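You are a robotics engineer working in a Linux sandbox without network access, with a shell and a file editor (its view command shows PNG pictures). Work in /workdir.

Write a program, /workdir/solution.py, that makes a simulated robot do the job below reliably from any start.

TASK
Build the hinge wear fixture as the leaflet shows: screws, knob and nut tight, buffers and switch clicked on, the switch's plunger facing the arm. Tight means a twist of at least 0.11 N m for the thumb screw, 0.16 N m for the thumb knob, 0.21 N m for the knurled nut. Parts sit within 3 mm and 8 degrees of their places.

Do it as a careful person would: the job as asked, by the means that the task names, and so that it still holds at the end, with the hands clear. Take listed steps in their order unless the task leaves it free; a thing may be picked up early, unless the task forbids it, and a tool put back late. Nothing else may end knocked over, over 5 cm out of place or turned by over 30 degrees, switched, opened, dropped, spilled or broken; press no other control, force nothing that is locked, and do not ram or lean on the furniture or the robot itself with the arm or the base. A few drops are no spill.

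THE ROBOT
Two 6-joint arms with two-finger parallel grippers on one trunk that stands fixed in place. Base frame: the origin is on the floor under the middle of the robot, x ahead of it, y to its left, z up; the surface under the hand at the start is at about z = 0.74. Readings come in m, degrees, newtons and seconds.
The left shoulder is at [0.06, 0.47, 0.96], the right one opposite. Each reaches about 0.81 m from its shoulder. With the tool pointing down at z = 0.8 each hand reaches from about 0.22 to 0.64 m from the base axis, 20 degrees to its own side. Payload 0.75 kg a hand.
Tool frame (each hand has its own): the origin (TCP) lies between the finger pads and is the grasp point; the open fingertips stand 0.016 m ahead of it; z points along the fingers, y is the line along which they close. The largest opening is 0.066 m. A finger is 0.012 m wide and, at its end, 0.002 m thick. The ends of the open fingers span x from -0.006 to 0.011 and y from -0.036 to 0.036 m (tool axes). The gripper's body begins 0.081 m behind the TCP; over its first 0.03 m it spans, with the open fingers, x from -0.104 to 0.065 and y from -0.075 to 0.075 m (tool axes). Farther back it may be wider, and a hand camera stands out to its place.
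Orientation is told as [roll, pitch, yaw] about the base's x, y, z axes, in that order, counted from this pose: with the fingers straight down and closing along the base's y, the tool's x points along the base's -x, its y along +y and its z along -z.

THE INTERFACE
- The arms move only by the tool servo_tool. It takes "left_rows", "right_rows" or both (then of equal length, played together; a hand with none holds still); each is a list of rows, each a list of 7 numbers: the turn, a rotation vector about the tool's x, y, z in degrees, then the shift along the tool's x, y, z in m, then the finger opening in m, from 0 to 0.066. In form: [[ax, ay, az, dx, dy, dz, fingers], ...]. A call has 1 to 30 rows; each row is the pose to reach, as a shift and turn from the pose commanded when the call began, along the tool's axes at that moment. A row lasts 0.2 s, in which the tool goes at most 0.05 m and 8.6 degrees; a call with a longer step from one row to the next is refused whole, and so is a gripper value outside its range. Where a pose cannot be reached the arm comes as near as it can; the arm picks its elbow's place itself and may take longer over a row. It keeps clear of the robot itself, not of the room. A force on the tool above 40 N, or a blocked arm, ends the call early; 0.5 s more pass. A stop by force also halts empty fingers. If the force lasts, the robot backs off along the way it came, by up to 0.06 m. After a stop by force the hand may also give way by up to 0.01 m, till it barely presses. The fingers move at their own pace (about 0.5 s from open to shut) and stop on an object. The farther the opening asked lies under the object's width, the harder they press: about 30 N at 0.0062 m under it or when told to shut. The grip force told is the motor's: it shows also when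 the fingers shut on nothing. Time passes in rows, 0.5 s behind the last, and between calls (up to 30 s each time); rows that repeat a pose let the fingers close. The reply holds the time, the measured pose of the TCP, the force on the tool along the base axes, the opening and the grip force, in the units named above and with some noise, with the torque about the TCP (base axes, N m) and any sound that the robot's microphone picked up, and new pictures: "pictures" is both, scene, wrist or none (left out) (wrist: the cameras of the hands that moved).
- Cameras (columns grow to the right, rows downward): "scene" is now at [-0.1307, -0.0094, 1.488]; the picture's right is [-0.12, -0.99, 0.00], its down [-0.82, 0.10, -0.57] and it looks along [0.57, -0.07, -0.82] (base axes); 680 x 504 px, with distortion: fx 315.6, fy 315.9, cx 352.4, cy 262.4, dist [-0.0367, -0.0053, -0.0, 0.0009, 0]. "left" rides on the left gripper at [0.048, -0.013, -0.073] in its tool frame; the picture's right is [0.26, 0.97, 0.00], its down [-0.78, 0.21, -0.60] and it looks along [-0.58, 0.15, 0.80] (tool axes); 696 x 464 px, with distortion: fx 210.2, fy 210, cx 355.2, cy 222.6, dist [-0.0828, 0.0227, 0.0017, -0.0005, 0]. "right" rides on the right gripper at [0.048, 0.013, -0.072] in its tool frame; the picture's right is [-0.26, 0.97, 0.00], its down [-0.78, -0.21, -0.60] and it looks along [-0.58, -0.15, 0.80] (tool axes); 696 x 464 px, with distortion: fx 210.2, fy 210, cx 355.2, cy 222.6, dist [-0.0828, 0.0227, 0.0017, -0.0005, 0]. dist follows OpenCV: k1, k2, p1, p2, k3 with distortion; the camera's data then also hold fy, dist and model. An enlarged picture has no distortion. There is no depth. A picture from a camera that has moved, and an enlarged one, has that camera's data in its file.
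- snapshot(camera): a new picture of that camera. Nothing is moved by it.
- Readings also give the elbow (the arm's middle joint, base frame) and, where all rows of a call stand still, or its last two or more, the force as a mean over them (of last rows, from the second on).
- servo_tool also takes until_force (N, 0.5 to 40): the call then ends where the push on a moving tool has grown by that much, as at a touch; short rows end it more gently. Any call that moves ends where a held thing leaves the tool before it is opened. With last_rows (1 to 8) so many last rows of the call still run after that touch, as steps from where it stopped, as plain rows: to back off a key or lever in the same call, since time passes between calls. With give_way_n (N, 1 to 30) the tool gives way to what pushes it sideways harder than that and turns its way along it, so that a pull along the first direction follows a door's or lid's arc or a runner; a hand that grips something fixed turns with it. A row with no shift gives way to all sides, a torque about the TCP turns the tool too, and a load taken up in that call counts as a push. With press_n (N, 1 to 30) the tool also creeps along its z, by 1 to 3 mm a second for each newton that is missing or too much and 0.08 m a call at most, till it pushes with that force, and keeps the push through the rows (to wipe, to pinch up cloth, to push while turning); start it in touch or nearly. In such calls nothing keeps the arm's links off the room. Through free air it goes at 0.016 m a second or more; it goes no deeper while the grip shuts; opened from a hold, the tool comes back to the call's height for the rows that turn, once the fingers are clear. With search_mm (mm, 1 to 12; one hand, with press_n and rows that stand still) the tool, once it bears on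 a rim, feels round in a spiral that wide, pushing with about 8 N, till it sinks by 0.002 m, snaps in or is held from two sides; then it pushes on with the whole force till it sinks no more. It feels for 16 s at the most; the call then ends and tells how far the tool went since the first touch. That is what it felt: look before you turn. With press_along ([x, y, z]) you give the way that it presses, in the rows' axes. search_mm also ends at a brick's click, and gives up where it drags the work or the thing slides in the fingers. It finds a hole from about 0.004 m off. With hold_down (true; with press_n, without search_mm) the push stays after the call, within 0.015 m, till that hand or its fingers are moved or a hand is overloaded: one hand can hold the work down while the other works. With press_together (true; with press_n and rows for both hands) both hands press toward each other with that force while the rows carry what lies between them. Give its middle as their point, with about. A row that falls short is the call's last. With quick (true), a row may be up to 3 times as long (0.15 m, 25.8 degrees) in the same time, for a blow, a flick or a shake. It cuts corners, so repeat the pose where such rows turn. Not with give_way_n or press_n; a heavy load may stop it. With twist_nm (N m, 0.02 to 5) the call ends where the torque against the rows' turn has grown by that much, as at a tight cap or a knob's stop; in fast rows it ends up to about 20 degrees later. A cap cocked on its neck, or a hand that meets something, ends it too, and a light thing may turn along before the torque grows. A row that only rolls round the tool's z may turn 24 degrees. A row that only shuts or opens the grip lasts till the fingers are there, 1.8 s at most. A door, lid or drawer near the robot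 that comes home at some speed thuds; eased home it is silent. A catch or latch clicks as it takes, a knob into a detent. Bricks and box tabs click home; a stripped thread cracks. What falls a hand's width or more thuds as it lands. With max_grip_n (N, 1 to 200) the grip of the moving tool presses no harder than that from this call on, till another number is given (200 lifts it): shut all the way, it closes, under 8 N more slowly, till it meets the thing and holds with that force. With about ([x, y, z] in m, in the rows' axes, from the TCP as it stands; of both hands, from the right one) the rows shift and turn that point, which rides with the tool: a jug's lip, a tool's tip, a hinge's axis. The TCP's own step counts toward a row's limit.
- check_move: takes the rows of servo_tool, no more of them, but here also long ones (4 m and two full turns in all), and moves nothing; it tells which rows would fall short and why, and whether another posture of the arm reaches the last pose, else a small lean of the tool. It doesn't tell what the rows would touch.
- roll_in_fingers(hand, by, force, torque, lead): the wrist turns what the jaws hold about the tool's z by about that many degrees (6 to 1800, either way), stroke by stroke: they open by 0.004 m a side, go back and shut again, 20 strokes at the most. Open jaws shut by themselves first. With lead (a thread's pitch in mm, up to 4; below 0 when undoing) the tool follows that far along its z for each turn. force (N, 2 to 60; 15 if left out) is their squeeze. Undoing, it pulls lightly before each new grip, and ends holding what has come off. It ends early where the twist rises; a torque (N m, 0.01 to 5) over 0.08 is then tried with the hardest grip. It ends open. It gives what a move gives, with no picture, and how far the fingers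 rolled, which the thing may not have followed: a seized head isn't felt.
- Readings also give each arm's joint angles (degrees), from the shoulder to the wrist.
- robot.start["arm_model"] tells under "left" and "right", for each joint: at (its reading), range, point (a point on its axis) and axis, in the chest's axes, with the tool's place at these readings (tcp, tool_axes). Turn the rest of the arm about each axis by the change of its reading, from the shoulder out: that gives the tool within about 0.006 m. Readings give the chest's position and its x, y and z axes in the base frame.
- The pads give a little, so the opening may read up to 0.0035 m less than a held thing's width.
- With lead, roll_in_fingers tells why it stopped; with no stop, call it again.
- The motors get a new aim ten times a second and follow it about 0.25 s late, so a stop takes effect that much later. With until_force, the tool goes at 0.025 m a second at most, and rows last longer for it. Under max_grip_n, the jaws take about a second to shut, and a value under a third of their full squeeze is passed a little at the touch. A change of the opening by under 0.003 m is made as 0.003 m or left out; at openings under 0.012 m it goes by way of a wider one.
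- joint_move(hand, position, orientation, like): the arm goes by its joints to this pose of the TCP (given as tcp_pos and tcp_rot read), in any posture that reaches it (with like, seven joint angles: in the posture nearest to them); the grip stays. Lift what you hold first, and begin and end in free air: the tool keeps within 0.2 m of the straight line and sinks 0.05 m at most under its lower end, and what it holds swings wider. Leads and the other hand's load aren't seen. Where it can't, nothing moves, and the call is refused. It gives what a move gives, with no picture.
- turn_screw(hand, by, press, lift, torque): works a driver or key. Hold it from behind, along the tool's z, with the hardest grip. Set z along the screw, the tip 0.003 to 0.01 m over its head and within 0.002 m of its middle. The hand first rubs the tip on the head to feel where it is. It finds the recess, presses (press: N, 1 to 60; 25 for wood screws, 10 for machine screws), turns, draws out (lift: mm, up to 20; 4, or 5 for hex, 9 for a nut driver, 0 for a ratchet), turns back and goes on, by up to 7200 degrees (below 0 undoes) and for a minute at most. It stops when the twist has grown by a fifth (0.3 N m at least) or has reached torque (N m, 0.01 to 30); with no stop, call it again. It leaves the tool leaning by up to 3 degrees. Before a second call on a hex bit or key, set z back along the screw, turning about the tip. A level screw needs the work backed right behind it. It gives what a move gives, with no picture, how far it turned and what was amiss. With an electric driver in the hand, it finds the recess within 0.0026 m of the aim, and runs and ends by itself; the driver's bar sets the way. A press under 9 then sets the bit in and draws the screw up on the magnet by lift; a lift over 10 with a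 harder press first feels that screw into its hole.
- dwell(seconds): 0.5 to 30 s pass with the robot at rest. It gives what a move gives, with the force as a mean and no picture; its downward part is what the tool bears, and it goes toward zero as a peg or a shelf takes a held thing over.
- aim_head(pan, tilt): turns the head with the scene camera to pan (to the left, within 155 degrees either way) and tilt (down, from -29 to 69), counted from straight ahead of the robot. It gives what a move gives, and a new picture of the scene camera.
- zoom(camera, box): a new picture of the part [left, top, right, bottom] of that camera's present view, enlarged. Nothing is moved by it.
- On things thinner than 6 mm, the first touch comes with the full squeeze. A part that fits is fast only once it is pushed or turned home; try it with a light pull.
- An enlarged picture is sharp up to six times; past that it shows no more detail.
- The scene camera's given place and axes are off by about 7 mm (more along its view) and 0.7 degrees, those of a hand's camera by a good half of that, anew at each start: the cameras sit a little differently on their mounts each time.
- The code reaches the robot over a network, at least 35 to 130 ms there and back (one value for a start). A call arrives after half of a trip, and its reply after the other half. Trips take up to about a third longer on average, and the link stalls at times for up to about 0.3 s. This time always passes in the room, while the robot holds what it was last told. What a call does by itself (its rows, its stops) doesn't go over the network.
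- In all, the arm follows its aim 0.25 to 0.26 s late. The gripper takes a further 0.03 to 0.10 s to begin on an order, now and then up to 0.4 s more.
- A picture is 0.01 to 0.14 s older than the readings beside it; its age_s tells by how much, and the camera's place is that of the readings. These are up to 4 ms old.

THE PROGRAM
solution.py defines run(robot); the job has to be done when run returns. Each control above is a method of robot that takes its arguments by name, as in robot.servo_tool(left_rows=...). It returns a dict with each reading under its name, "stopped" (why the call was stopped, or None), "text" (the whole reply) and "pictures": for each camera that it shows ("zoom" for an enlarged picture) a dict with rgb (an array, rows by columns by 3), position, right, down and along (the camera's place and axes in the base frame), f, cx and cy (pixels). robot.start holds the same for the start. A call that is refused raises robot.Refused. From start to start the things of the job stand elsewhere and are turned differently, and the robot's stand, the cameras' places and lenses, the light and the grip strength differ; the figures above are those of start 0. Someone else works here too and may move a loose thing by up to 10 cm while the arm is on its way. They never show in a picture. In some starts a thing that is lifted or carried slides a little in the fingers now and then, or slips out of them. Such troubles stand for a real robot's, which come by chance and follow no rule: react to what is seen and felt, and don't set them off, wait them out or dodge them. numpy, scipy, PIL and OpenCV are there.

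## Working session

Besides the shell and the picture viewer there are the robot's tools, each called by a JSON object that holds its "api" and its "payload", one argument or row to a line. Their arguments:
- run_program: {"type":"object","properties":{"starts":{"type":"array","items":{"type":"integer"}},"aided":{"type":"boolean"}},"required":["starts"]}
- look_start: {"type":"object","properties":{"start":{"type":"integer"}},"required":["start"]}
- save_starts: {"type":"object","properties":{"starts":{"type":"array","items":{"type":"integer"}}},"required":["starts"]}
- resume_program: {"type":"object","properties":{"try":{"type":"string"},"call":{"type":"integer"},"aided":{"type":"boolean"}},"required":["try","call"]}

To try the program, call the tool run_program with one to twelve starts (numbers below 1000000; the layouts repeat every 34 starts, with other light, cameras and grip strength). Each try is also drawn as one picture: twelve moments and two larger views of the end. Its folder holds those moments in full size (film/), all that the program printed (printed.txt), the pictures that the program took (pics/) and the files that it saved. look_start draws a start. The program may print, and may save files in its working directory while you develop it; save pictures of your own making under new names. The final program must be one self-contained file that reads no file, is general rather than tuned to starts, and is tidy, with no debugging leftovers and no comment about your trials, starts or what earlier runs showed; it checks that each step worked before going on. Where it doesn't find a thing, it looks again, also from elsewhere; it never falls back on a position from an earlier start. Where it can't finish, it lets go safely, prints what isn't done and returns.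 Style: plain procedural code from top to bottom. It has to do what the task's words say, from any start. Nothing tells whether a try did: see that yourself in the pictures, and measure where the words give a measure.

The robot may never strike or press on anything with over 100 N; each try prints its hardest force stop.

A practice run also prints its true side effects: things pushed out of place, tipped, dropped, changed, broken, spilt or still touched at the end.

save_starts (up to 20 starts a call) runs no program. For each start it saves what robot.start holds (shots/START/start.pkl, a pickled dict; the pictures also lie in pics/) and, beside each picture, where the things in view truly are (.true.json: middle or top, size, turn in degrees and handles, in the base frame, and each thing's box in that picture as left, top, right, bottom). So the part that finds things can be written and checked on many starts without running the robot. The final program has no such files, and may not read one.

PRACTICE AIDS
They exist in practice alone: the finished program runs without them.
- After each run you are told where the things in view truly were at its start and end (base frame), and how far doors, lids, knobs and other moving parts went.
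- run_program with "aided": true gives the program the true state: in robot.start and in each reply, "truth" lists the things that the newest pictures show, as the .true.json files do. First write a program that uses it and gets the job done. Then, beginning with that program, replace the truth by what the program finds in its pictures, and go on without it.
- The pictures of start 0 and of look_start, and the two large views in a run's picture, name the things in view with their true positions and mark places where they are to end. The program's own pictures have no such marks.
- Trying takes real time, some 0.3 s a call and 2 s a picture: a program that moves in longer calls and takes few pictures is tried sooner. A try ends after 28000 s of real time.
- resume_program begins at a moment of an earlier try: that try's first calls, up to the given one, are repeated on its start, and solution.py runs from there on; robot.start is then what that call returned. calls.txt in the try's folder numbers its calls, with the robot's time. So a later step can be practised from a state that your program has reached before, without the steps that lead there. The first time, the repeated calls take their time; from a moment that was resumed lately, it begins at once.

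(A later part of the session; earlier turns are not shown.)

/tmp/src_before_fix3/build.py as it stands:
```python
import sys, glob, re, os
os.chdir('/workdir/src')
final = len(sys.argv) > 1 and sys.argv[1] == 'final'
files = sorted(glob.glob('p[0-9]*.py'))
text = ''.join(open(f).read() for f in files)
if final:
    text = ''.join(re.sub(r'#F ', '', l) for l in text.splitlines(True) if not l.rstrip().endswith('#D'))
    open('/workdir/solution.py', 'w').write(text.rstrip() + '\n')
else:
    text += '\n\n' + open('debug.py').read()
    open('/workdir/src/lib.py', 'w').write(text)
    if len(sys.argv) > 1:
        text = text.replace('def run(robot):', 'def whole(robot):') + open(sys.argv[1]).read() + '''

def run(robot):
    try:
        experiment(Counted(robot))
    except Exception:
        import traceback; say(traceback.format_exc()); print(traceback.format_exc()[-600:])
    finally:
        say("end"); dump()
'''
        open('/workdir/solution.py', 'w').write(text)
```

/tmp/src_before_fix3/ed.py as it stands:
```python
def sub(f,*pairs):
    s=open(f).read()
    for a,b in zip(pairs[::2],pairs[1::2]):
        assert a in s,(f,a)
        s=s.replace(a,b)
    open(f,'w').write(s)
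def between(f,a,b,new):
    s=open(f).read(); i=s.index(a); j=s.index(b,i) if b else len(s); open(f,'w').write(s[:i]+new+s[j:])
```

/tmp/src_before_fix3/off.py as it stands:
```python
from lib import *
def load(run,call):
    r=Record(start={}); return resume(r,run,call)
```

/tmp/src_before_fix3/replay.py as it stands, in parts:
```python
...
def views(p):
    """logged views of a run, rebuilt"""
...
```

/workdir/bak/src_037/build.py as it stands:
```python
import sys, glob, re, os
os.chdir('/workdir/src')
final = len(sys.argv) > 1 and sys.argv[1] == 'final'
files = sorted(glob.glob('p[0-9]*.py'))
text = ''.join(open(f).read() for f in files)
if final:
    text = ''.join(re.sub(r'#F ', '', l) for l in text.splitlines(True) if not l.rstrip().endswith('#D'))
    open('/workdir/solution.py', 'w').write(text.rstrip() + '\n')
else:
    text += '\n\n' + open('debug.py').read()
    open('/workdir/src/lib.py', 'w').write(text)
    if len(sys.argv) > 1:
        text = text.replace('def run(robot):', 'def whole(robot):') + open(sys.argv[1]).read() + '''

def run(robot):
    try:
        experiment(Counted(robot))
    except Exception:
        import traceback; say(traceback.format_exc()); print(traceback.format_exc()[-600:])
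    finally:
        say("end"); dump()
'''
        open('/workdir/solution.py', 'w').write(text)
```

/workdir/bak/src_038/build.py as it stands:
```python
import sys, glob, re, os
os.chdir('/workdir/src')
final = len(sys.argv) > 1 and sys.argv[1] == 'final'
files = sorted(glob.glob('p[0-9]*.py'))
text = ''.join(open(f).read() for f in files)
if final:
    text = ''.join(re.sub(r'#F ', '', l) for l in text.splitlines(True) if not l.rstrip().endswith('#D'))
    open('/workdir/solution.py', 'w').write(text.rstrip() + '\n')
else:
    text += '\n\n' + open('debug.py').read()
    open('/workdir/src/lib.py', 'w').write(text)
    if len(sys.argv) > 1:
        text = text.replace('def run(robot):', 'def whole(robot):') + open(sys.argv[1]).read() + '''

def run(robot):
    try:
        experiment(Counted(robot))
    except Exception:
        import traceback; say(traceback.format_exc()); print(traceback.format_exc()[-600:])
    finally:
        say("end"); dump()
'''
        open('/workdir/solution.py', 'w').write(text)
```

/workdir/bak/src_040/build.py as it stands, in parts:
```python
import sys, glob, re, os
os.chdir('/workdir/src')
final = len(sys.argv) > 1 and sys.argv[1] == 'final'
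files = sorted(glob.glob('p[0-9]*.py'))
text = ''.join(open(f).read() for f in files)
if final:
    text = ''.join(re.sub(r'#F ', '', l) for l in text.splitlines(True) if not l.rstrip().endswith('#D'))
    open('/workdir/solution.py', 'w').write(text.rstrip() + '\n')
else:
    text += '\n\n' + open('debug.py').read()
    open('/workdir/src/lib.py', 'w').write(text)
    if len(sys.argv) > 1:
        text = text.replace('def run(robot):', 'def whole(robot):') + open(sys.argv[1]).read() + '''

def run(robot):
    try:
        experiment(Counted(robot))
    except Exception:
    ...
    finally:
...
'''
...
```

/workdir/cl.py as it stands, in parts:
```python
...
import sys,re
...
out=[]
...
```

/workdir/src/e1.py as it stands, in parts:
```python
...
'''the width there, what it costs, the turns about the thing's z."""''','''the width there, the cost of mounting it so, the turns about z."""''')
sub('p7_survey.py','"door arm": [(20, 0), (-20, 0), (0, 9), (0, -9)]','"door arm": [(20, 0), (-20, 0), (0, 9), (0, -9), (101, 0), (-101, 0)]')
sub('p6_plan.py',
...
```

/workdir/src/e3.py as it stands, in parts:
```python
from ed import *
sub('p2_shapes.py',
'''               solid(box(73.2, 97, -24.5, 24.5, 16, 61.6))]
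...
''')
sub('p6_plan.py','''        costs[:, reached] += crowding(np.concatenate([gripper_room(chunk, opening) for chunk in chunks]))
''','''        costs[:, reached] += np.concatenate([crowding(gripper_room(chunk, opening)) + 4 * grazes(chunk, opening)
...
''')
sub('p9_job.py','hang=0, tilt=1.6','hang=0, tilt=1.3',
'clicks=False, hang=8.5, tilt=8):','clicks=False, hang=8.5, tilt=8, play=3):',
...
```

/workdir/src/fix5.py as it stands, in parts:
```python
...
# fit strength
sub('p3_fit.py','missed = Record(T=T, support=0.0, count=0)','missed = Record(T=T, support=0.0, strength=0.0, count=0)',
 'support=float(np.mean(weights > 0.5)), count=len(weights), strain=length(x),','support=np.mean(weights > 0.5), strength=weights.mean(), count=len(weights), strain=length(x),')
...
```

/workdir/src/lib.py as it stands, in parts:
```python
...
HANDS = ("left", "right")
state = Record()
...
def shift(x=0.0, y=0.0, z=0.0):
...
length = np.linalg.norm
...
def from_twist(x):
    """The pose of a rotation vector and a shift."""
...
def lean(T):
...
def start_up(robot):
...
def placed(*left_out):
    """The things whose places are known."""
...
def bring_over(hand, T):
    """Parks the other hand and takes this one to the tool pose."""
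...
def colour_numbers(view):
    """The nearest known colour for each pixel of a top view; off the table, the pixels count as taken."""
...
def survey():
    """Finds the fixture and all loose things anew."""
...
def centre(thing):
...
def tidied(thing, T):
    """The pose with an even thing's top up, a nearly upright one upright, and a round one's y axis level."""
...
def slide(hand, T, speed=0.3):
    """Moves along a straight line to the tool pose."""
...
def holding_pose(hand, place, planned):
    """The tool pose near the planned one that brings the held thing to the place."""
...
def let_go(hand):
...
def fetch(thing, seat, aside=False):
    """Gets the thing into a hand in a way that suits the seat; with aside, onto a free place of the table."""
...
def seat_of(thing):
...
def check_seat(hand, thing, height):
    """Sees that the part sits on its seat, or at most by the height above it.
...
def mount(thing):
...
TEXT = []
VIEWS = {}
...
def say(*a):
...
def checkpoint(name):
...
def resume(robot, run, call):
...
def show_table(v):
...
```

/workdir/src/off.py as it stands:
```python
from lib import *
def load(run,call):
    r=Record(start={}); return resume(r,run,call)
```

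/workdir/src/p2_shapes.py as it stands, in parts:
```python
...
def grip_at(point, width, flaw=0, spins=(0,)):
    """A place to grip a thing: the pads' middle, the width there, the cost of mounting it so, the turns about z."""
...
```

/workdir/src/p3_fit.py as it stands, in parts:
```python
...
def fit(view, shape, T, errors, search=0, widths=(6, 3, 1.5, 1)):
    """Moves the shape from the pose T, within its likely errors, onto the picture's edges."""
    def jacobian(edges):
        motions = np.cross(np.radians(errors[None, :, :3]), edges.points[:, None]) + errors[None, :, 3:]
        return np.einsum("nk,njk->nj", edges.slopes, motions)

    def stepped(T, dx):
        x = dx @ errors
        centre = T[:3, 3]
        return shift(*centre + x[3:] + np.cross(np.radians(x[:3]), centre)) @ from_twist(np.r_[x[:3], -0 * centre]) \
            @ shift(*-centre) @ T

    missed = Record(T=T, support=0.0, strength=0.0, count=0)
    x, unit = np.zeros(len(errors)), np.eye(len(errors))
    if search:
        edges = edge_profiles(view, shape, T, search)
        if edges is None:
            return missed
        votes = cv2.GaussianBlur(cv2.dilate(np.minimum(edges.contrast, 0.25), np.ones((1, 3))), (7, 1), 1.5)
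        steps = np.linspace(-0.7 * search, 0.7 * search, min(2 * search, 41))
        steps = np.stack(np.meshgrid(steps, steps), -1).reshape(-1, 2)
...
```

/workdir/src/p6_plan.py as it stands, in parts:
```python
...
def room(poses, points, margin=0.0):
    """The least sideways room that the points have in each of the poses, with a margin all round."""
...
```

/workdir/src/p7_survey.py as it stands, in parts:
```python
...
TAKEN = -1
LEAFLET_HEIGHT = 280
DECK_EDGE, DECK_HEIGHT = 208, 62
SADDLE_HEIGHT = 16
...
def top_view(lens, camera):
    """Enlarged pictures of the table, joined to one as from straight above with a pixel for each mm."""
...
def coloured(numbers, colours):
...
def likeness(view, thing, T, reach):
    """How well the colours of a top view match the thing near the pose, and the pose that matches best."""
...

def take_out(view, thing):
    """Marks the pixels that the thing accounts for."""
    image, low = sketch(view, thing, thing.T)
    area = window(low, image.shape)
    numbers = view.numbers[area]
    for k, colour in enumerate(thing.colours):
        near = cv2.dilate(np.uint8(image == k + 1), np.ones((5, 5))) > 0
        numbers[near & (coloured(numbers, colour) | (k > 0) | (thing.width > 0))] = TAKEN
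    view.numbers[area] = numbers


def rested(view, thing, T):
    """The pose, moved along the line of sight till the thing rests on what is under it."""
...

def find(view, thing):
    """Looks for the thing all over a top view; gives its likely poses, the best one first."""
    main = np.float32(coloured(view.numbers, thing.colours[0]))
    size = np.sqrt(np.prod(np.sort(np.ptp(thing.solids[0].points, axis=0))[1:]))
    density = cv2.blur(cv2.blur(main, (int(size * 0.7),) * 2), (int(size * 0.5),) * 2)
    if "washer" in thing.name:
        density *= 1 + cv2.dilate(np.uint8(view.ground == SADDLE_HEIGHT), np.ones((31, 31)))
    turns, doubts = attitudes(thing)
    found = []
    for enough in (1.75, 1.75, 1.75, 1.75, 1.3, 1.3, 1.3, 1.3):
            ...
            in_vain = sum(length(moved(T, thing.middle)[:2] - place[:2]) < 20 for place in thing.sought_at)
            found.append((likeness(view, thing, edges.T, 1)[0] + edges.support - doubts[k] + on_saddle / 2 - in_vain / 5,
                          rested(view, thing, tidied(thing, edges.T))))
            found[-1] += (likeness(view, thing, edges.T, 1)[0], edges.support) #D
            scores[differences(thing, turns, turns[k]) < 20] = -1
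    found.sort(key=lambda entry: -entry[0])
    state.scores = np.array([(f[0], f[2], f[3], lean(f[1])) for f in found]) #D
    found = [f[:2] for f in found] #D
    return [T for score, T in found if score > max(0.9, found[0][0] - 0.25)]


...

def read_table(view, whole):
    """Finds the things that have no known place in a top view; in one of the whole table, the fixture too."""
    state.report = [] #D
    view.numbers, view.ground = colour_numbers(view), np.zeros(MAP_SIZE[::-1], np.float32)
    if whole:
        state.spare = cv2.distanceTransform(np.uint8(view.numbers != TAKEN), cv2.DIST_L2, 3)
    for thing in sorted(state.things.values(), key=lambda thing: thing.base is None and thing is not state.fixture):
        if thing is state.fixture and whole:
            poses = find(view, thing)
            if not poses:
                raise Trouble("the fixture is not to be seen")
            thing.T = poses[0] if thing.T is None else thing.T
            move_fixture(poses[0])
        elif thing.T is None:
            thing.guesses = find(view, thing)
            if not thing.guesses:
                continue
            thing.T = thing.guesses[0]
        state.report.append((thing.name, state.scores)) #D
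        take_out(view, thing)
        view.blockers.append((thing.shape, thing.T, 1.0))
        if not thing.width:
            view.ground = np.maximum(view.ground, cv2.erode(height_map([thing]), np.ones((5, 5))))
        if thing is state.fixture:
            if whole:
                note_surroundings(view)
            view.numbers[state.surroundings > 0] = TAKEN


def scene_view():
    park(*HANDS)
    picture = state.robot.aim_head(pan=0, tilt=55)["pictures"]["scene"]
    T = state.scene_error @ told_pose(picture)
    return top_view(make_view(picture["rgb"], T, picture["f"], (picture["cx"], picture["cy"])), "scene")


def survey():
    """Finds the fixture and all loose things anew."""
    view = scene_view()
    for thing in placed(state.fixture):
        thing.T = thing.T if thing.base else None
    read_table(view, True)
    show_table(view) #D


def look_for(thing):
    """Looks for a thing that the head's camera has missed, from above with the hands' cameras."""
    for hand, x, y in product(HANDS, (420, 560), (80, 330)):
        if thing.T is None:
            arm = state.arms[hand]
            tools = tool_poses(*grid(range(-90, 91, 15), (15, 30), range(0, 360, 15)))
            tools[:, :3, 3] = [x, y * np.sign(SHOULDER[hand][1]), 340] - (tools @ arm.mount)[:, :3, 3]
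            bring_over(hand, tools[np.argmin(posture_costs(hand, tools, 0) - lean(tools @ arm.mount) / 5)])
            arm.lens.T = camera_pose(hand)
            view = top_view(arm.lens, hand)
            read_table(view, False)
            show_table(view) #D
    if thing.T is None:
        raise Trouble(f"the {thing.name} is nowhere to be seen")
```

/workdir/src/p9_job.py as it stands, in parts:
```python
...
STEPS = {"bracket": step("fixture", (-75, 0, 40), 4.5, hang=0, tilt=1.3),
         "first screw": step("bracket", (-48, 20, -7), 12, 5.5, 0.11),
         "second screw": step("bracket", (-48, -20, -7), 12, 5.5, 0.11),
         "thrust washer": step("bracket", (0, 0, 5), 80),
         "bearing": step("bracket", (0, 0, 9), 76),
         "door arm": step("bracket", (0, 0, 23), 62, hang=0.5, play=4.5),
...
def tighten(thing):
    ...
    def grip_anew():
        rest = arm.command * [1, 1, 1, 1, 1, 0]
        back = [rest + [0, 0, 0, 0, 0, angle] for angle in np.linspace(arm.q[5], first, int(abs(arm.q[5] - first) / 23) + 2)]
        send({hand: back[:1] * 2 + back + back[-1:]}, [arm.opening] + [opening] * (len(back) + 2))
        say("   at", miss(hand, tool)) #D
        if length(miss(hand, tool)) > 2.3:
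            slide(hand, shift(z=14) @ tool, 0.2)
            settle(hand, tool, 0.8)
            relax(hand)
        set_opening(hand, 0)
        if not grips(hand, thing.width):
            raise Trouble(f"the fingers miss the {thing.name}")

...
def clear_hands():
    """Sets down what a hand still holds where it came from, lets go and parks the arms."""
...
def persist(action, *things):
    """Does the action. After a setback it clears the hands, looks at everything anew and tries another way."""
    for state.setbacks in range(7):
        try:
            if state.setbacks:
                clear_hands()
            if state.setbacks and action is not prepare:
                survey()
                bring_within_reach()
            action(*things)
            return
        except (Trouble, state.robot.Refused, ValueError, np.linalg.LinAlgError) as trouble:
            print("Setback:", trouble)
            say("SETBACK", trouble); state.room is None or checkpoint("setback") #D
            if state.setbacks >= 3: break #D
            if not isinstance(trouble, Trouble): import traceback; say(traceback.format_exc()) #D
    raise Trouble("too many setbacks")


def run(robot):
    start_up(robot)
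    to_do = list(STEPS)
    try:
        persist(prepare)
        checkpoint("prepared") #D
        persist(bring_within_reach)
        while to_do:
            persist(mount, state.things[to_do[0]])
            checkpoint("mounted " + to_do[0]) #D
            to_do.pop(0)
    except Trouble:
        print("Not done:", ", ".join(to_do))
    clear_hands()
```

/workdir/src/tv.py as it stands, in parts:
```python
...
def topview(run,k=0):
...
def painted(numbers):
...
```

```bash
cd /workdir; cat runs/0{39,40}_*/say.txt | grep -o "TEXT.*" | sed 's/[0-9.-]\+/N/g' | sort | uniq -c | sort -rn | head -20; cat runs/0{39,40}_*/say.txt | grep -o "STOPPED.*" | sed 's/[0-9.-]\+/N/g' | sort | uniq -c | sort -rn | head; cd src; python build.py final; wc ../solution.py; awk 'length>120{print FILENAME":"FNR": "length": "$0}' ../solution.py
```

```text
     66 TEXT heard: snap
     51 STOPPED stopped in row N (left hand): the torque grew by the amount asked; the commanded pose is now the measured one
     36 STOPPED stopped in row N (right hand): the torque grew by the amount asked; the commanded pose is now the measured one
      6 STOPPED stopped in row N (left hand): the held thing left the tool; the commanded pose is now the measured one
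      3 STOPPED stopped in row N (left hand): the force on the tool passed its limit at N N (the readings are from after the stop); the commanded pose is now the measured one
      2 STOPPED stopped in row N (right hand): the held thing left the tool; the commanded pose is now the measured one
 2024 11902 95655 ../solution.py
../solution.py:220: 122:     switch_grips = [grip_at((0, 2, 19), 40, 0, (90, 270))] + [grip_at((x, 0, 23), 22, 2, (0, 180)) for x in (-14.5, 14.5)]
../solution.py:886: 121:     spots = spots[(reach > 340) & (reach < 700) & (room(spots, np.array([[0, 0, 1.0]])) > 25 + min(thing.width, 40) / 2)]
../solution.py:1124: 121:     yaws, tilts = (angles[((yaws == 0) | (tilts % 180 > 0)) & (thing.stands | (tilts > 40))] for angles in (yaws, tilts))
../solution.py:1156: 121:             found.append((likeness(view, thing, edges.T, 1)[0] + edges.support - doubts[k] + on_saddle / 2 - in_vain / 5,
../solution.py:1863: 125:         back = [rest + [0, 0, 0, 0, 0, angle] for angle in np.linspace(arm.q[5], first, int(abs(arm.q[5] - first) / 23) + 2)]
```

```bash
cd /workdir/src; cat > e4.py <<'E'
from ed import *
sub('p2_shapes.py', '''    switch_grips = [grip_at((0, 2, 19), 40, 0, (90, 270))] + [grip_at((x, 0, 23), 22, 2, (0, 180)) for x in (-14.5, 14.5)]
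''', '''    switch_grips = [grip_at((0, 2, 19), 40, 0, (90, 270))]
    switch_grips += [grip_at((x, 0, 23), 22, 2, (0, 180)) for x in (-14.5, 14.5)]
''')
sub('p3_fit.py', '''        return shift(*centre + x[3:] + np.cross(np.radians(x[:3]), centre)) @ from_twist(np.r_[x[:3], -0 * centre]) \\
            @ shift(*-centre) @ T
''', '''        goal = centre + x[3:] + np.cross(np.radians(x[:3]), centre)
        return from_twist(np.r_[x[:3], goal]) @ shift(*-centre) @ T
''',
'''    missed = Record(T=T, support=0.0, strength=0.0, count=0)''', '''    missed = Record(T=T, support=0.0, strength=0.0, count=0, strain=0.0, spread=errors.T @ errors)''',
'''    """Moves the shape from the pose T, within its likely errors, onto the picture's edges."""
''', '''    """Moves the shape from the pose T, within its likely errors, onto the picture's edges.

    The support is the share of its outline that finds an edge, the strain how far it went for its errors.
    """
''')
sub('p6_plan.py', '''    spots = spots[(reach > 340) & (reach < 700) & (room(spots, np.array([[0, 0, 1.0]])) > 25 + min(thing.width, 40) / 2)]
''', '''    roomy = room(spots, np.array([[0, 0, 1.0]])) > 25 + min(thing.width, 40) / 2
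    spots = spots[(reach > 340) & (reach < 700) & roomy]
''')
sub('p7_survey.py', '''    yaws, tilts = (angles[((yaws == 0) | (tilts % 180 > 0)) & (thing.stands | (tilts > 40))] for angles in (yaws, tilts))
''', '''    possible = ((yaws == 0) | (tilts % 180 > 0)) & (thing.stands | (tilts > 40))
    yaws, tilts = yaws[possible], tilts[possible]
''',
'''            found.append((likeness(view, thing, edges.T, 1)[0] + edges.support - doubts[k] + on_saddle / 2 - in_vain / 5,
                          rested(view, thing, tidied(thing, edges.T))))
''', '''            score = likeness(view, thing, edges.T, 1)[0] + edges.support - doubts[k] + on_saddle / 2 - in_vain / 5
            found.append((score, rested(view, thing, tidied(thing, edges.T))))
''',
'''def take_out(view, thing):
    """Marks the pixels that the thing accounts for."""
''', '''def take_out(view, thing, piled):
    """Marks the pixels that the thing accounts for: where others may lie on it, only those of its colour."""
''',
'''        numbers[near & (coloured(numbers, colour) | (k > 0) | (thing.width > 0))] = TAKEN
''', '''        bears = piled or (k == 0 and not thing.width)
        numbers[near & coloured(numbers, colour) if bears else near] = TAKEN
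''',
'''def read_table(view, whole):
    """Finds the things that have no known place in a top view; in one of the whole table, the fixture too."""
''', '''def read_table(view, whole, piled=False):
    """Finds the things that have no known place in a top view; in one of the whole table, the fixture too.

    With piled, they are also sought on top of other parts.
    """
''',
'''        take_out(view, thing)
''', '''        take_out(view, thing, piled)
''',
'''        if not thing.width:
            view.ground''', '''        if piled or not thing.width:
            view.ground''',
'''    picture = state.robot.aim_head(pan=0, tilt=55)["pictures"]["scene"]
''', '''    pan = (0, 15, -15)[state.setbacks % 3] if state.fixture.T is None else 0
    picture = state.robot.aim_head(pan=pan, tilt=55)["pictures"]["scene"]
''',
'''    for hand, x, y in product(HANDS, (420, 560), (80, 330)):
''', '''    views = []
    for hand, x, y in product(HANDS, (420, 560), (80, 330)):
''',
'''            view = top_view(arm.lens, hand)
            read_table(view, False)
            show_table(view) #D
''', '''            views.append(top_view(arm.lens, hand))
            read_table(views[-1], False)
            show_table(views[-1]) #D
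    for view in sorted(views, key=lambda view: length(view.T[:2, 3] - state.fixture.T[:2, 3])):
        if thing.T is None:
            read_table(view, False, piled=True)
            show_table(view) #D
''')
sub('p9_job.py', '''        rest = arm.command * [1, 1, 1, 1, 1, 0]
        back = [rest + [0, 0, 0, 0, 0, angle] for angle in np.linspace(arm.q[5], first, int(abs(arm.q[5] - first) / 23) + 2)]
''', '''        rolls = np.linspace(arm.q[5], first, int(abs(arm.q[5] - first) / 23) + 2)
        back = [np.r_[arm.command[:5], angle] for angle in rolls]
''',
'''        except (Trouble, state.robot.Refused, ValueError, np.linalg.LinAlgError) as trouble:''', '''        except Exception as trouble:''',
'''            if state.setbacks >= 3: break #D
''', '')
between('p9_job.py', 'def run(robot):', None, '''def run(robot):
    start_up(robot)
    to_do = list(STEPS)
    try:
        persist(prepare)
        checkpoint("prepared") #D
        persist(bring_within_reach)
        while to_do:
            persist(mount, state.things[to_do[0]])
            checkpoint("mounted " + to_do[0]) #D
            to_do.pop(0)
    except Trouble:
        print("Not done:", ", ".join(to_do))
    for _ in range(3):
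        with suppress(Trouble, robot.Refused):
            clear_hands()
            return
    print("Not done: clearing the hands")
''')
E
python e4.py; python build.py; grep -n "checkpoint mounted" ../runs/040_start49/say.txt | head -3;  grep -n "checkpoint mounted" ../runs/040_start50/say.txt | head -3; grep -n "checkpoint mounted" ../runs/040_start53/say.txt | head -3
```

```text
82:[148|803s] checkpoint mounted bracket 148
187:[305|1186s] checkpoint mounted first screw 305
284:[442|1508s] checkpoint mounted second screw 442
128:[222|1090s] checkpoint mounted bracket 222
224:[362|1399s] checkpoint mounted first screw 362
338:[596|1814s] checkpoint mounted second screw 596
207:[338|1307s] checkpoint mounted bracket 338
322:[546|1739s] checkpoint mounted first screw 546
424:[699|2083s] checkpoint mounted second screw 699
```

```bash
cd /workdir/src; cat > x14.py <<'E'
def drop_on(thing, base, point):
    move = fetch(thing, seat_of(thing)); hand = move.hand
    place = base.T @ shift(*point)
    tool = holding_pose(hand, place, move.put)
    bring_over(hand, shift(z=60) @ tool); slide(hand, tool); let_go(hand); thing.T = None
    survey(); say("dropped", thing.name, "found" if thing.T is not None else "missing"); checkpoint("dropped")
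def experiment(robot):
    if robot.start["time"] > 520:
        th = resume(robot, "040_start37", 393)
        thing = th["second screw"]; let_go("left"); thing.base, thing.T = th["bracket"], seat_of(thing) @ shift(z=2.8)
        def go(thing):
            if not state.setbacks: check_seat("left", thing, 5.5)
            mount(thing)
        persist(go, thing); checkpoint("mounted second screw")
        return
    th = resume(robot, "040_start49", 148)
    drop_on(th["first screw"], th["bracket"], (-40, 4, 12))
    persist(mount, th["first screw"]); checkpoint("mounted first screw")
    drop_on(th["thrust washer"], th["bracket"], (-38, -10, 14))
    for name in ("thrust washer", "bearing", "door arm"):
        persist(mount, th[name]); checkpoint("mounted " + name)
    drop_on(th["bush"], th["door arm"], (70, 0, 13))
    persist(mount, th["bush"]); checkpoint("mounted bush")
    drop_on(th["sleeve"], th["door arm"], (90, 0, 13))
    persist(mount, th["sleeve"]); checkpoint("mounted sleeve")
E
python build.py x14.py; sed -n 148p ../runs/040_start49/calls.txt; sed -n 393p ../runs/040_start37/calls.txt
```

```text
148 367.4 s zoom
393 850.0 s servo_tool
```

{"api": "resume_program", "payload": {
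  "try": "040_start49",
  "call": 148,
  "aided": true
}}

```text
start 49: the program ran to its end; ended at 1908 s after 941 calls; force stops 0; side effects: none; picture: runs/041_start49/film.png
truly, at the start (base frame, m): hinge fixture middle [0.455, -0.05, 0.775], turned -90.0 degrees; pin bracket middle [0.481, 0.18, 0.782], turned -161.0 degrees; thrust washer middle [0.308, 0.35, 0.758], turned -94.0 degrees; thrust bearing middle [0.365, 0.212, 0.755], turned 83.0 degrees; door arm middle [0.268, 0.013, 0.772], turned -83.0 degrees; flanged bush middle [0.387, 0.47, 0.749], turned 94.0 degrees; spacer sleeve middle [0.579, 0.158, 0.75], turned 48.0 degrees; top washer middle [0.303, 0.29, 0.758], turned -94.0 degrees; black load disc middle [0.41, -0.32, 0.746], turned 96.0 degrees; silver load disc middle [0.417, -0.603, 0.746], turned -166.0 degrees; gold load disc middle [0.673, -0.398, 0.746], turned 67.0 degrees; thumb screw middle [0.489, 0.322, 0.749], turned -99.0 degrees; thumb screw middle [0.233, 0.195, 0.749], turned 30.0 degrees; thumb knob middle [0.56, 0.301, 0.748], turned -24.0 degrees; knurled nut middle [0.339, -0.506, 0.748], turned -76.0 degrees; count switch middle [0.299, -0.302, 0.753], turned -102.0 degrees
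truly, at the end (base frame, m): hinge fixture middle [0.412, -0.035, 0.775], turned -91.0 degrees; pin bracket middle [0.413, 0.061, 0.822], turned -91.0 degrees; thrust washer middle [0.427, 0.067, 0.787], turned -42.0 degrees; thrust bearing middle [0.365, 0.212, 0.755], turned 83.0 degrees; door arm middle [0.268, 0.013, 0.772], turned -83.0 degrees; flanged bush middle [0.387, 0.47, 0.749], turned 94.0 degrees; spacer sleeve middle [0.579, 0.158, 0.75], turned 48.0 degrees; top washer middle [0.303, 0.29, 0.758], turned -94.0 degrees; black load disc middle [0.41, -0.32, 0.746], turned 96.0 degrees; silver load disc middle [0.417, -0.603, 0.746], turned -166.0 degrees; gold load disc middle [0.673, -0.398, 0.746], turned 67.0 degrees; thumb screw middle [0.434, 0.087, 0.787], turned 45.0 degrees; thumb screw middle [0.398, 0.086, 0.794], turned -87.0 degrees; thumb knob middle [0.56, 0.301, 0.748], turned -24.0 degrees; knurled nut middle [0.339, -0.506, 0.748], turned -76.0 degrees; count switch middle [0.299, -0.302, 0.753], turned -102.0 degrees
Setback: the thrust washer is not where it was
Setback: the thrust washer is not where it was
Setback: the thrust washer is not where it was
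Setback: the thrust washer is not where it was
Setback: there is no way to take the thrust washer to its place
Setback: the thrust washer is not where it was
Setback: the thrust washer is not where it was
Traceback (most recent call last):
  File "solution.py", line 2231, in run
    experiment(Counted(robot))
    ~~~~~~~~~~^^^^^^^^^^^^^^^^
  File "solution.py", line 2222, in experiment
    persist(mount, th[name]); checkpoint("mounted " + name)
    ~~~~~~~^^^^^^^^^^^^^^^^^
  File "solution.py", line 2076, in persist
    raise Trouble("too many setbacks")
<run_path>.Trouble: too many setbacks
```

{"api": "resume_program", "payload": {
  "try": "040_start37",
  "call": 393,
  "aided": true
}}

```text
start 37: the program ran to its end; ended at 1254 s after 220 calls; force stops 0; side effects: none; picture: runs/042_start37/film.png
truly, at the start (base frame, m): hinge fixture middle [0.505, -0.05, 0.775], turned -90.0 degrees; pin bracket middle [0.571, 0.281, 0.782], turned -108.0 degrees; thrust washer middle [0.398, 0.396, 0.758], turned -84.0 degrees; thrust bearing middle [0.37, 0.133, 0.747], turned -116.0 degrees; door arm middle [0.346, -0.032, 0.772], turned -95.0 degrees; flanged bush middle [0.462, 0.211, 0.757], turned 135.0 degrees; spacer sleeve middle [0.33, 0.261, 0.75], turned 84.0 degrees; top washer middle [0.404, 0.336, 0.758], turned -84.0 degrees; black load disc middle [0.45, -0.49, 0.746], turned 99.0 degrees; silver load disc middle [0.625, -0.305, 0.746], turned -96.0 degrees; gold load disc middle [0.593, -0.543, 0.746], turned 131.0 degrees; thumb screw middle [0.291, 0.401, 0.749], turned 107.0 degrees; thumb screw middle [0.319, 0.2, 0.749], turned -175.0 degrees; thumb knob middle [0.597, 0.192, 0.748], turned 56.0 degrees; knurled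 nut middle [0.42, -0.256, 0.748], turned -74.0 degrees; count switch middle [0.528, -0.287, 0.753], turned 178.0 degrees
truly, at the end (base frame, m): hinge fixture middle [0.404, -0.033, 0.775], turned -91.0 degrees; pin bracket middle [0.406, 0.064, 0.822], turned -91.0 degrees; thrust washer middle [0.398, 0.396, 0.758], turned -84.0 degrees; thrust bearing middle [0.499, 0.163, 0.747], turned 123.0 degrees; door arm middle [0.66, 0.365, 0.772], turned -59.0 degrees; flanged bush middle [0.462, 0.211, 0.757], turned 135.0 degrees; spacer sleeve middle [0.33, 0.261, 0.75], turned 84.0 degrees; top washer middle [0.404, 0.336, 0.758], turned -84.0 degrees; black load disc middle [0.45, -0.49, 0.746], turned 99.0 degrees; silver load disc middle [0.625, -0.305, 0.746], turned -96.0 degrees; gold load disc middle [0.593, -0.543, 0.746], turned 131.0 degrees; thumb screw middle [0.427, 0.09, 0.787], turned 44.0 degrees; thumb screw middle [0.387, 0.091, 0.787], turned -22.0 degrees; thumb knob middle [0.597, 0.192, 0.748], turned 56.0 degrees; knurled nut middle [0.42, -0.256, 0.748], turned -74.0 degrees; count switch middle [0.528, -0.287, 0.753], turned 178.0 degrees
Setback: the second screw does not sit on its seat
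```

```bash
cd /workdir; python cl.py 041_start49 0 2000 'settle|stroke|   at|down |goal' | head -c 7000
```

```text
route first screw left [413.0 267.9 9.5] tilt 30.0 30.0 grip [0 0 17.0] costs [4.6 0.6 11.3] | v1 spot first screw 0.79/125 | spot [-1.3 -0.2 -0.7] [-0.1 0.2 0.3] at [226.3 193.5 9.3] 90.0 | v2 spot first screw 0.81/167 | spot [0.2 -0.3 -0.1] [-0.1 0.3 0] at [226.5 193.2 9.2] 90.0 | v3 hold first screw 0.96/67 | hold gap 17.6 turn [0 0.7 -0.5] shift [0.3 -0.2 0.2] | v4 hold first screw 0.96/67 | hold gap 17.6 turn [0 0.1 0] shift [-0.1 0.1 0.2] | route first screw left final tilt 40.0 50.0 grip [0 0 22.0] costs [1.0 1.6 0] | v5 spot first screw 0.96/137 | spot [1.4 -2.6 0.2] [0 0 -0.1] at [421.6 277.5 9.8] 90.0 | v6 spot first screw 0.85/179 | spot [0 -0.1 -0.2] [0.1 0 -0.1] at [421.7 277.4 9.6] 90.0 | v7 hold first screw 0.93/99 | hold gap 17.6 turn [0.2 0.8 -0.5] shift [-0.2 -0.3 -0.4] | view 8 table; missing ['second screw'] weak [] odd [] | dropped first screw found | ck dropped 199 | route first screw left final tilt 40.0 50.0 grip [0 0 22.0] costs [1.3 1.6 0] | v9 spot first screw 0.97/137 | spot [-0.5 -0.2 -0.3] [0.2 0 -8.2] at [484.3 318.7 9.7] 90.0 | v10 spot first screw 0.87/180 | spot [-0.3 0.1 0] [0.1 0 0] at [484.0 318.8 9.7] 90.0 | v11 hold first screw 0.92/96 | hold gap 17.6 turn [0.1 0.8 -0.1] shift [0.3 -0.3 -0.1] | ck fetched first screw 211 | lookout 0 40 from vertical 50.0 cost 4.0 | slipped? 0.8 0.9 | v12 hold first screw 0.84/97 | hold gap 17.6 turn [0.1 0 0] shift [0 -0.1 -0.1] | v13 seat fixture 0.90/292 | fixture [-0.9 -0.7 0.6] [-0.1 0 -0.1] | v14 seat bracket 0.74/289 | base [0.8 0.4 0.8] strain 1.4 | ck on first screw 223 | v15 seat fixture 0.98/272 | fixture [0.5 0.2 -0.2] [0.1 0 -0.1] | v16 check first screw 0.81/273 | check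 first screw [0.1 0.1 -0.1 0.2 -0.8 4.8] | ck put first screw 228 | tighten left -150 -65 | v17 spot first screw 0.63/208 | spot [-0.2 0.1 -0.3] [0 0 0] at [428.4 84.4 52.7] 0 | STOPPED stopped in row 10 (left hand): the torque grew by the amount asked; the commanded pose is now the measured one | snug [0 0.19] 17.60 [0.17, 0.24, 0.21] | snug [0 0.17] 17.60 [0.14, 0.15, 0.19] | v18 seat fixture 0.99/318 | fixture [0.7 0.9 -0.3] [0 0.1 0.1] | v19 check first screw 0.68/165 | check first screw [-0.2 0 0 0.5 -1.3 -1.1] | ck mounted first screw 375 | route thrust washer left final tilt 0 0 grip [0 0 3.0] costs [0.6 4.7 0] | v20 spot thrust washer 0.90/217 | spot [-0.6 0.3 -0.8] [0 0 0] at [302.4 348.2 17.2] 0 | v21 spot thrust washer 0.90/311 | spot [0 0 -0.4] [0 0 0] at [302.4 348.2 16.9] 0 | v22 hold thrust washer 0.96/275 | hold gap 24.8 turn [0.3 -0.4 -0.4] shift [0.1 -0.1 -0.5] | view 23 table; missing ['second screw', 'thrust washer'] weak [] odd [] | dropped thrust washer missing | ck dropped 401 | view 24 table; missing ['second screw', 'thrust washer'] weak [] odd [] | view 25 table; missing ['second screw', 'thrust washer'] weak [('top washer', (0.8)), ('bush', (0.8))] odd [] | view 26 table; missing ['second screw', 'thrust washer'] weak [('fixture', (0.8)), ('rack', (0.8)), ('door arm', (0.8)), ('switch' | view 27 table; missing ['second screw', 'thrust washer'] weak [] odd [] | view 28 table; missing ['second screw', 'thrust washer'] weak [] odd [] | view 29 table; missing ['second screw', 'thrust washer'] weak [] odd [] | view 30 table; missing ['second screw', 'thrust washer'] weak [('top washer', (0.7)), ('bush', (0.7))] odd [] | view 31 table; missing ['second screw', 'thrust washer'] weak [('fixture', (0.7)), ('rack', (0.7)), ('door arm', (0.7)), ('switch'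 | view 32 table; missing ['second screw'] weak [('thrust washer', (1.1)), ('top washer', (1.1)), ('bush', (1.1))] odd [('thrust wash | route thrust washer right final tilt 21.0 40.0 grip [0 0 7.0] costs [0.3 10.3 0] | v33 spot thrust washer 0.33/250 | SETBACK the thrust washer is not where it was | ck setback 491 | view 34 table; missing ['second screw', 'thrust washer'] weak [] odd [] | v35 seat fixture 0.98/414 | fixture [-0.1 0.4 0.1] [0 0.1 -0.1] | v36 check thrust washer 0.13/253 | check thrust washer [-0.2 -0.5 0.3 -0.6 0.1 28.3] | v37 seat fixture 0.98/410 | fixture [-0.5 -0.2 0.3] [0 0 0] | v38 check thrust washer 0.12/224 | check thrust washer [-0.1 0.3 0 1.2 0.6 9.1] | v39 seat fixture 0.98/290 | fixture [0.2 -0.7 -0.6] [0 0 0.1] | v40 check thrust washer 0.01/232 | check thrust washer [0 0.1 0 0.3 0 16.2] | view 41 table; missing ['second screw', 'thrust washer'] weak [] odd [] | view 42 table; missing ['second screw', 'thrust washer'] weak [] odd [] | view 43 table; missing ['second screw', 'thrust washer'] weak [('top washer', (0.9)), ('bush', (0.9))] odd [] | view 44 table; missing ['second screw', 'thrust washer'] weak [('fixture', (0.9)), ('rack', (0.9)), ('door arm', (0.9)), ('switch' | view 45 table; missing ['second screw'] weak [('fixture', (0.6)), ('rack', (0.6)), ('door arm', (0.6)), ('switch', (0.6)), ('black | route thrust washer left final tilt 33.0 60.0 grip [0 0 7.0] costs [14.2 12.4 0] | v46 spot thrust washer 0.15/143 | SETBACK the thrust washer is not where it was | ck setback 576 | view 47 table; missing ['second screw', 'thrust washer'] weak [] odd [] | v48 seat fixture 0.98/287 | fixture [-0.5 -0.5 -0.1] [-0.1 0.1 0] | v49 check thrust washer 0.01/210 | check thrust washer [0 0 0 -0.1 0 3.5] | v50 seat fixture 0.99/243 | fixture [-0.1 0.4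 0.1] [0 -0.1 0] | v51 check thrust washer 0.19/204 | check thrust washer [-0.8 0 0.1 0.2 0.6 9.7] | v52 seat fixture 0.97/269 | fixture [-0.1 -0.2 -0.1] [0.1 0 -0.1] | v53 check thrust washer 0.02/224 | check thrust washer [0.1 0 0 0 -0.2 11.9] | view 54 table; missing ['second screw', 'thrust washer'] weak [] odd [] | view 55 table; missing ['second screw', 'thrust washer'] weak [] odd [] | view 56 table; missing ['second screw', 'thrust washer'] weak [('top washer', (0.7)), ('bush', (0.7))] odd [] | view 57 table; missing ['second screw', 'thrust washer'] weak [('fixture', (0.7)), ('rack', (0.7)), ('door arm', (0.7)), ('switch' | view 58 table; missing ['second screw'] weak [('fixture', (0.7)), ('rack', (0.7)), ('door arm', (0.7)), ('switch', (0.7)), ('black | route thrust washer left final tilt 26.0 50.0 grip [0 0 7.0] costs [3.5 11.4 0] | v59 spot thrust washer 0.19/62 | SETBACK the thrust washer is not where it was | ck setback 659 | view 60 table; missing ['second screw', 'thrust washer'] weak [] odd [] | v61 seat fixture 0.95/398 | fixture [-0.7 -0.1 0.1] [-0.1 0 0] | v62 check thrust washer 0.15/247 | check thrust washer [-0.7 -1.1 0 -2.1 1.9 16.8] | v63 seat fixture 0.99/429 | fixture [-0.2 0 0] [0 0.1 0] | v64 check thrust washer 0.23/264 | check thrust washer [-0.1 -1.1 -0.1 -1.6 0.3 24.2] | v65 seat fixture 0.97/296 | fixture [0.4 -0.1 0.1] [0.1 -0.1 0] | v66 check thrust washer 0.12/243 | check thrust washer [-0.5 0.2 0 0.3 0.6 23.3] | view 67 table; missing ['second screw', 'thrust washer'] weak [] odd [] | view 68 table; missing ['second screw', 'thrust washer'] weak [] odd [] | view 69 table; missing ['second screw', 'thrust washer'] weak [('top washer', (0.7)), ('bush',
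```

```bash
cd /workdir; python - <<'E'
import pickle,cv2,numpy as np
V=pickle.load(open('runs/041_start49/views.pkl','rb'))
g=lambda i:cv2.imdecode(V[i],1)
a=g(23)[250:700,400:1100]; b=g(32)[250:700,400:1100]
r=lambda i:cv2.resize(g(i),(700,450))
cv2.imwrite('/tmp/m.png',np.vstack([np.hstack([a,b]),np.hstack([r(33),r(35)]),np.hstack([g(45)[100:550,200:900],r(46)])]))
E
```

```text
(no output)
```

View /tmp/m.png

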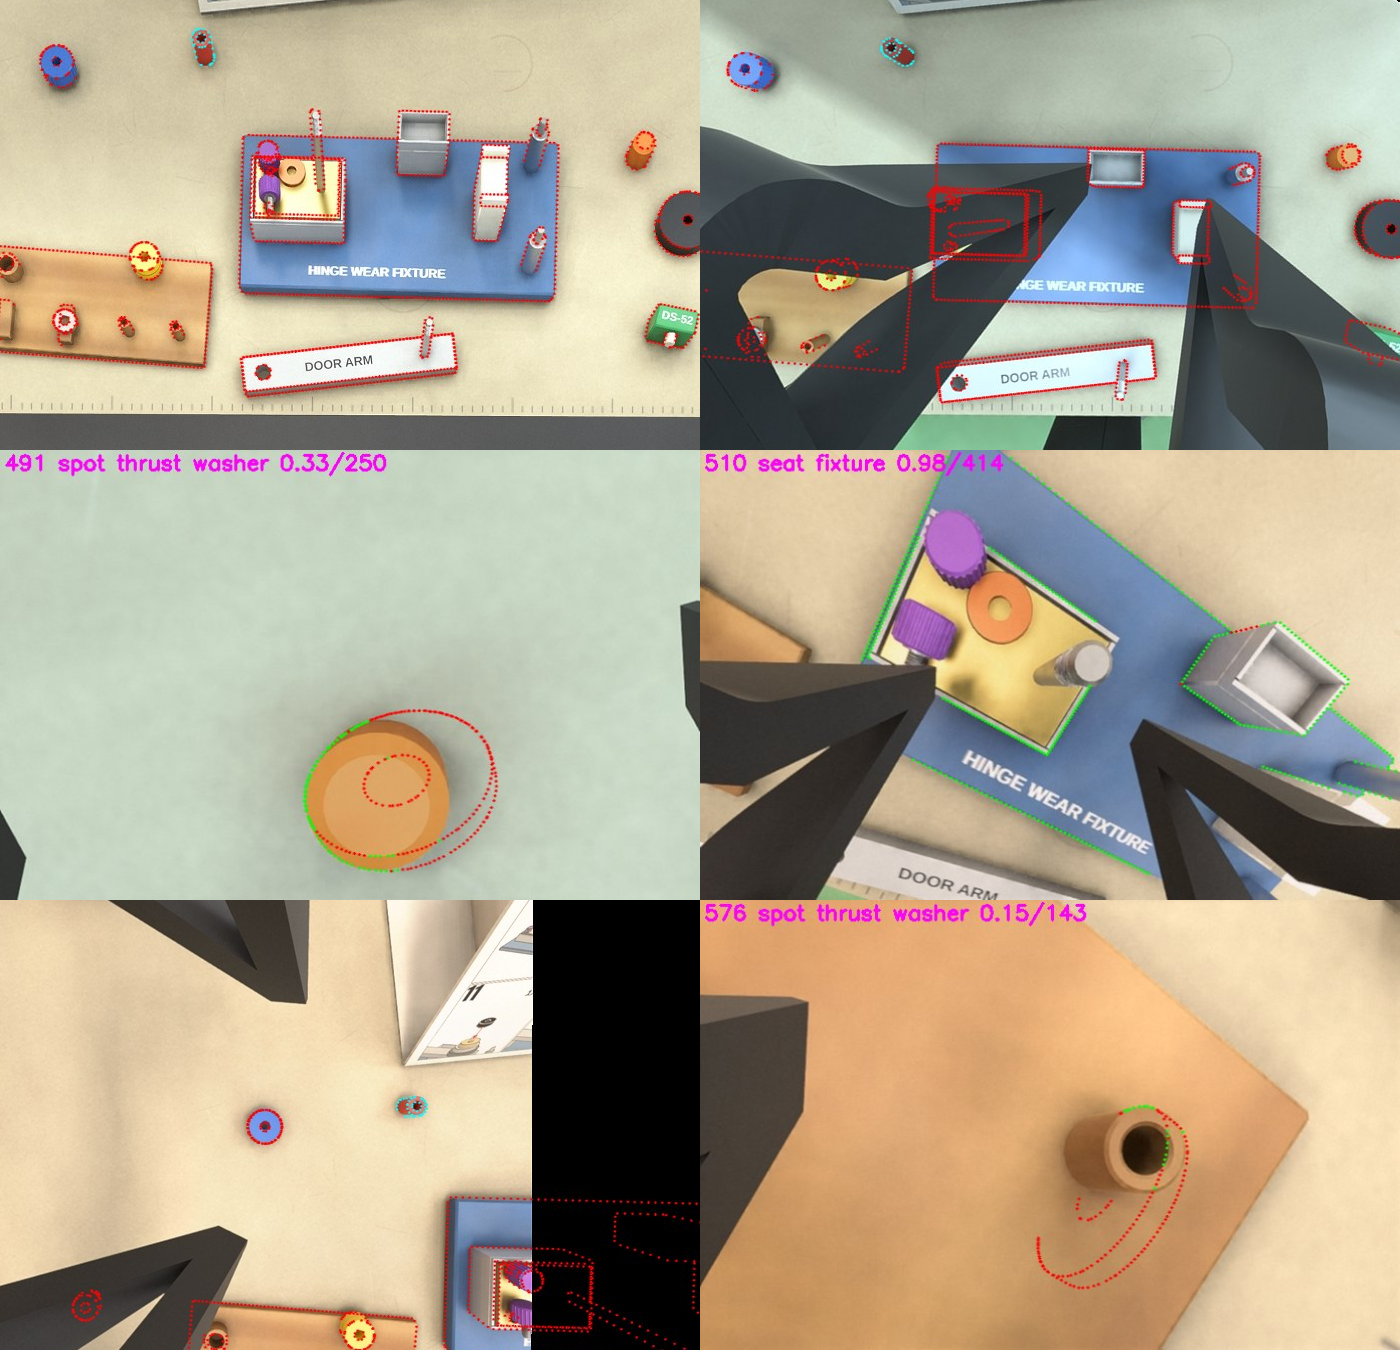

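```bash
cd /workdir/src; cat tv.py; cat > e4.py <<'E'
from ed import *
sub('p7_survey.py',
'''def find(view, thing):
    """Looks for the thing all over a top view; gives its likely poses, the best one first."""''',
'''def find(view, thing, least):
    """Looks for the thing all over a top view; gives its poses that score above the least, the best one first."""''',
'''score > max(0.9, found[0][0] - 0.25)]''', '''score > max(least, found[0][0] - 0.25)]''',
'''def take_out(view, thing, piled):
    """Marks the pixels that the thing accounts for: where others may lie on it, only those of its colour."""
''', '''def take_out(view, thing, bears):
    """Marks the pixels that the thing accounts for: where it may bear others, only those of its colour."""
''',
'''        bears = piled or (k == 0 and not thing.width)
        numbers[near & coloured(numbers, colour) if bears else near] = TAKEN
''', '''        numbers[near & coloured(numbers, colour) if bears or (k == 0 and not thing.width) else near] = TAKEN
''',
'''def read_table(view, whole, piled=False):
    """Finds the things that have no known place in a top view; in one of the whole table, the fixture too.

    With piled, they are also sought on top of other parts.
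    """
''', '''def read_table(view, whole, least=LIKELY):
    """Finds the things that have no known place in a top view.

    In a reading of the whole table, the fixture is among them. Any other one also seeks on top of what is built.
    """
''',
'''find(view, thing)
''', '''find(view, thing, least)
''',
'''        take_out(view, thing, piled)
''', '''        bears = not whole and (thing is state.fixture or thing.base)
        take_out(view, thing, bears)
''',
'''        if piled or not thing.width:
''', '''        if bears or not thing.width:
''',
'''LEAFLET_HEIGHT = 280
''', '''LIKELY, SURE = 0.9, 1.3  # scores of a match
LEAFLET_HEIGHT = 280
''',
'''    read_table(view, True)
    show_table(view) #D
''', '''    read_table(view, True)
    if len(placed()) < len(state.things):
        read_table(view, False, SURE)
    first, second = state.things["first screw"], state.things["second screw"]
    if not first.base and second.T is not None and centre(second)[2] > STEPS["bracket"].seat[2, 3]:
        # A screw that has fallen on the bracket is in the other one's way, so it goes in first.
        first.T, first.guesses, second.T, second.guesses = second.T, second.guesses, first.T, first.guesses
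    show_table(view) #D
''',
'''            read_table(views[-1], False)
''', '''            read_table(views[-1], False, SURE)
''',
'''    for view in sorted(views, key=lambda view: length(view.T[:2, 3] - state.fixture.T[:2, 3])):
        if thing.T is None:
            read_table(view, False, piled=True)
''', '''    for view in [scene_view()] + views if thing.T is None else []:
        if thing.T is None:
            read_table(view, False)
''')
E
python e4.py; python build.py; grep -n "aim_head" ../runs/041_start49/calls.txt | tail -14 | head -4;  grep -c "aim_head" ../runs/041_start49/calls.txt
```

```text
"""offline: the k-th top view of a run"""
from off import *
import replay, glob, os
def topview(run,k=0):
    d=f'/workdir/runs/{run}/pics/'
    fs=sorted(glob.glob(d+'*.png'),key=lambda f:int(os.path.basename(f).split('_')[0]))
    i=[i for i,f in enumerate(fs) if f.endswith('scene.png') and '/000_' not in f][k]
    p=replay.loadpic(fs[i]); Z=iter(fs[i+1:i+9])
    state.robot=Record(zoom=lambda **k:{"pictures":{"zoom":replay.loadpic(next(Z))}})
    return top_view(make_view(p["rgb"],told_pose(p),p["f"],(p["cx"],p["cy"])),"scene")
def fresh():
    state.things=make_things(); state.fixture=state.things['fixture']; state.report=[]
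def painted(numbers):
    pal=np.array([(220,210,180),(120,115,100),(200,200,255),(0,0,0),(30,60,140),(60,100,255),(0,150,0),(220,190,90),(255,255,0),(230,170,0),(160,110,60),(170,80,30),(255,130,0),(255,0,0),(160,0,200),(255,255,255),(255,0,255)],np.uint8)
    return pal[numbers]
191:191 448.5 s aim_head
393:393 845.6 s aim_head
497:497 978.0 s aim_head
525:525 1041.6 s aim_head
17
```

```bash
cd /workdir/src; cat > t.py <<'E'
from tv import *
import tv, lib
for ck,k in ((199,-17+len([1 for l in open('../runs/041_start49/calls.txt') if 'aim_head' in l and int(l.split()[0])<148])*0),):
    pass
fs=sorted(glob.glob('/workdir/runs/041_start49/pics/*scene.png')); print([os.path.basename(f) for f in fs][:6])
ims=[]
for ck,k in ((199,0),(401,1)):
    th=load('041_start49',ck)
    def sv():
        v=topview('041_start49',k); 
        return v
    import types
    err=state.scene_error
    told=lib.told_pose
    tv.told_pose=lambda p: err@told(p)
    lib.scene_view=sv
    survey()
    print(TEXT[-1]); print([(n,s[:2].round(2).tolist()) for n,s in state.report if ('screw' in n or 'thrust' in n) and not th[n].base])
    print({n:(centre(th[n]),lean(th[n].T).round()) for n in ('first screw','second screw','thrust washer') if th[n].T is not None})
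    ims.append(cv2.resize(cv2.imdecode(VIEWS[state.shown],1)[330:580,600:900],None,fx=2.4,fy=2.4))
cv2.imwrite('/tmp/m.png',np.hstack(ims))
E
python t.py
```

```text
['1016_scene.png', '1042_scene.png', '224_scene.png', '437_scene.png', '543_scene.png', '572_scene.png']
[199|25s] view 1 table; missing [] weak [] odd [('first screw', 72, 50)]
[('first screw', [[1.8, 0.87, 0.93, 0.0], [1.32, 0.8, 0.57, 180.0]]), ('second screw', [[1.55, 0.96, 0.75, 72.03], [1.53, 0.93, 0.76, 73.64]]), ('thrust washer', [[1.55, 0.96, 0.75, 72.03], [1.53, 0.93, 0.76, 73.64]])]
{'first screw': (array([425.06,  79.98,  54.4 ]), np.float64(72.0)), 'second screw': (array([484.79, 318.92,  10.  ]), np.float64(90.0)), 'thrust washer': (array([302.99, 347.88,  18.  ]), np.float64(0.0))}
[401|52s] view 1 table; missing ['thrust washer'] weak [('top washer', np.float64(0.69)), ('bush', np.float64(0.69))] odd []
[('second screw', [[1.52, 0.64, 0.89, 90.0], [1.23, 0.79, 0.6, 47.42]])]
{'first screw': (array([429.44,  85.07,  47.79]), np.float64(0.0)), 'second screw': (array([391.27,  83.67,  56.  ]), np.float64(90.0))}
```

```bash
cd /workdir/src; cat > t.py <<'E'
from tv import *
import tv, lib
th=load('041_start49',401)
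err=state.scene_error; told=lib.told_pose; tv.told_pose=lambda p: err@told(p)
v=topview('041_start49',1)
raw=colour_numbers(v)
t=th['thrust washer']
read_table(v,False,0.3); print(state.report[-1][0],[(n,s[:4].round(2).tolist()) for n,s in state.report if 'thrust' in n], t.T)
c=lambda a:cv2.resize(a[350:520,620:790],None,fx=3,fy=3,interpolation=0)[...,::-1]
cv2.imwrite('/tmp/m.png',np.hstack([c(v.rgb),c(painted(raw)),c(painted(v.numbers))]))
E
python t.py
```

```text
bush [('thrust washer', [[0.69, 0.29, 0.56, 39.9], [0.6, 0.24, 0.41, 90.0], [0.59, 0.33, 0.43, 59.74], [0.58, 0.24, 0.38, 90.0]])] [[ -0.55   0.69   0.46 349.9 ]
 [ -0.53  -0.72   0.44 334.82]
 [  0.64  -0.     0.77  29.11]
 [  0.     0.     0.     1.  ]]
```

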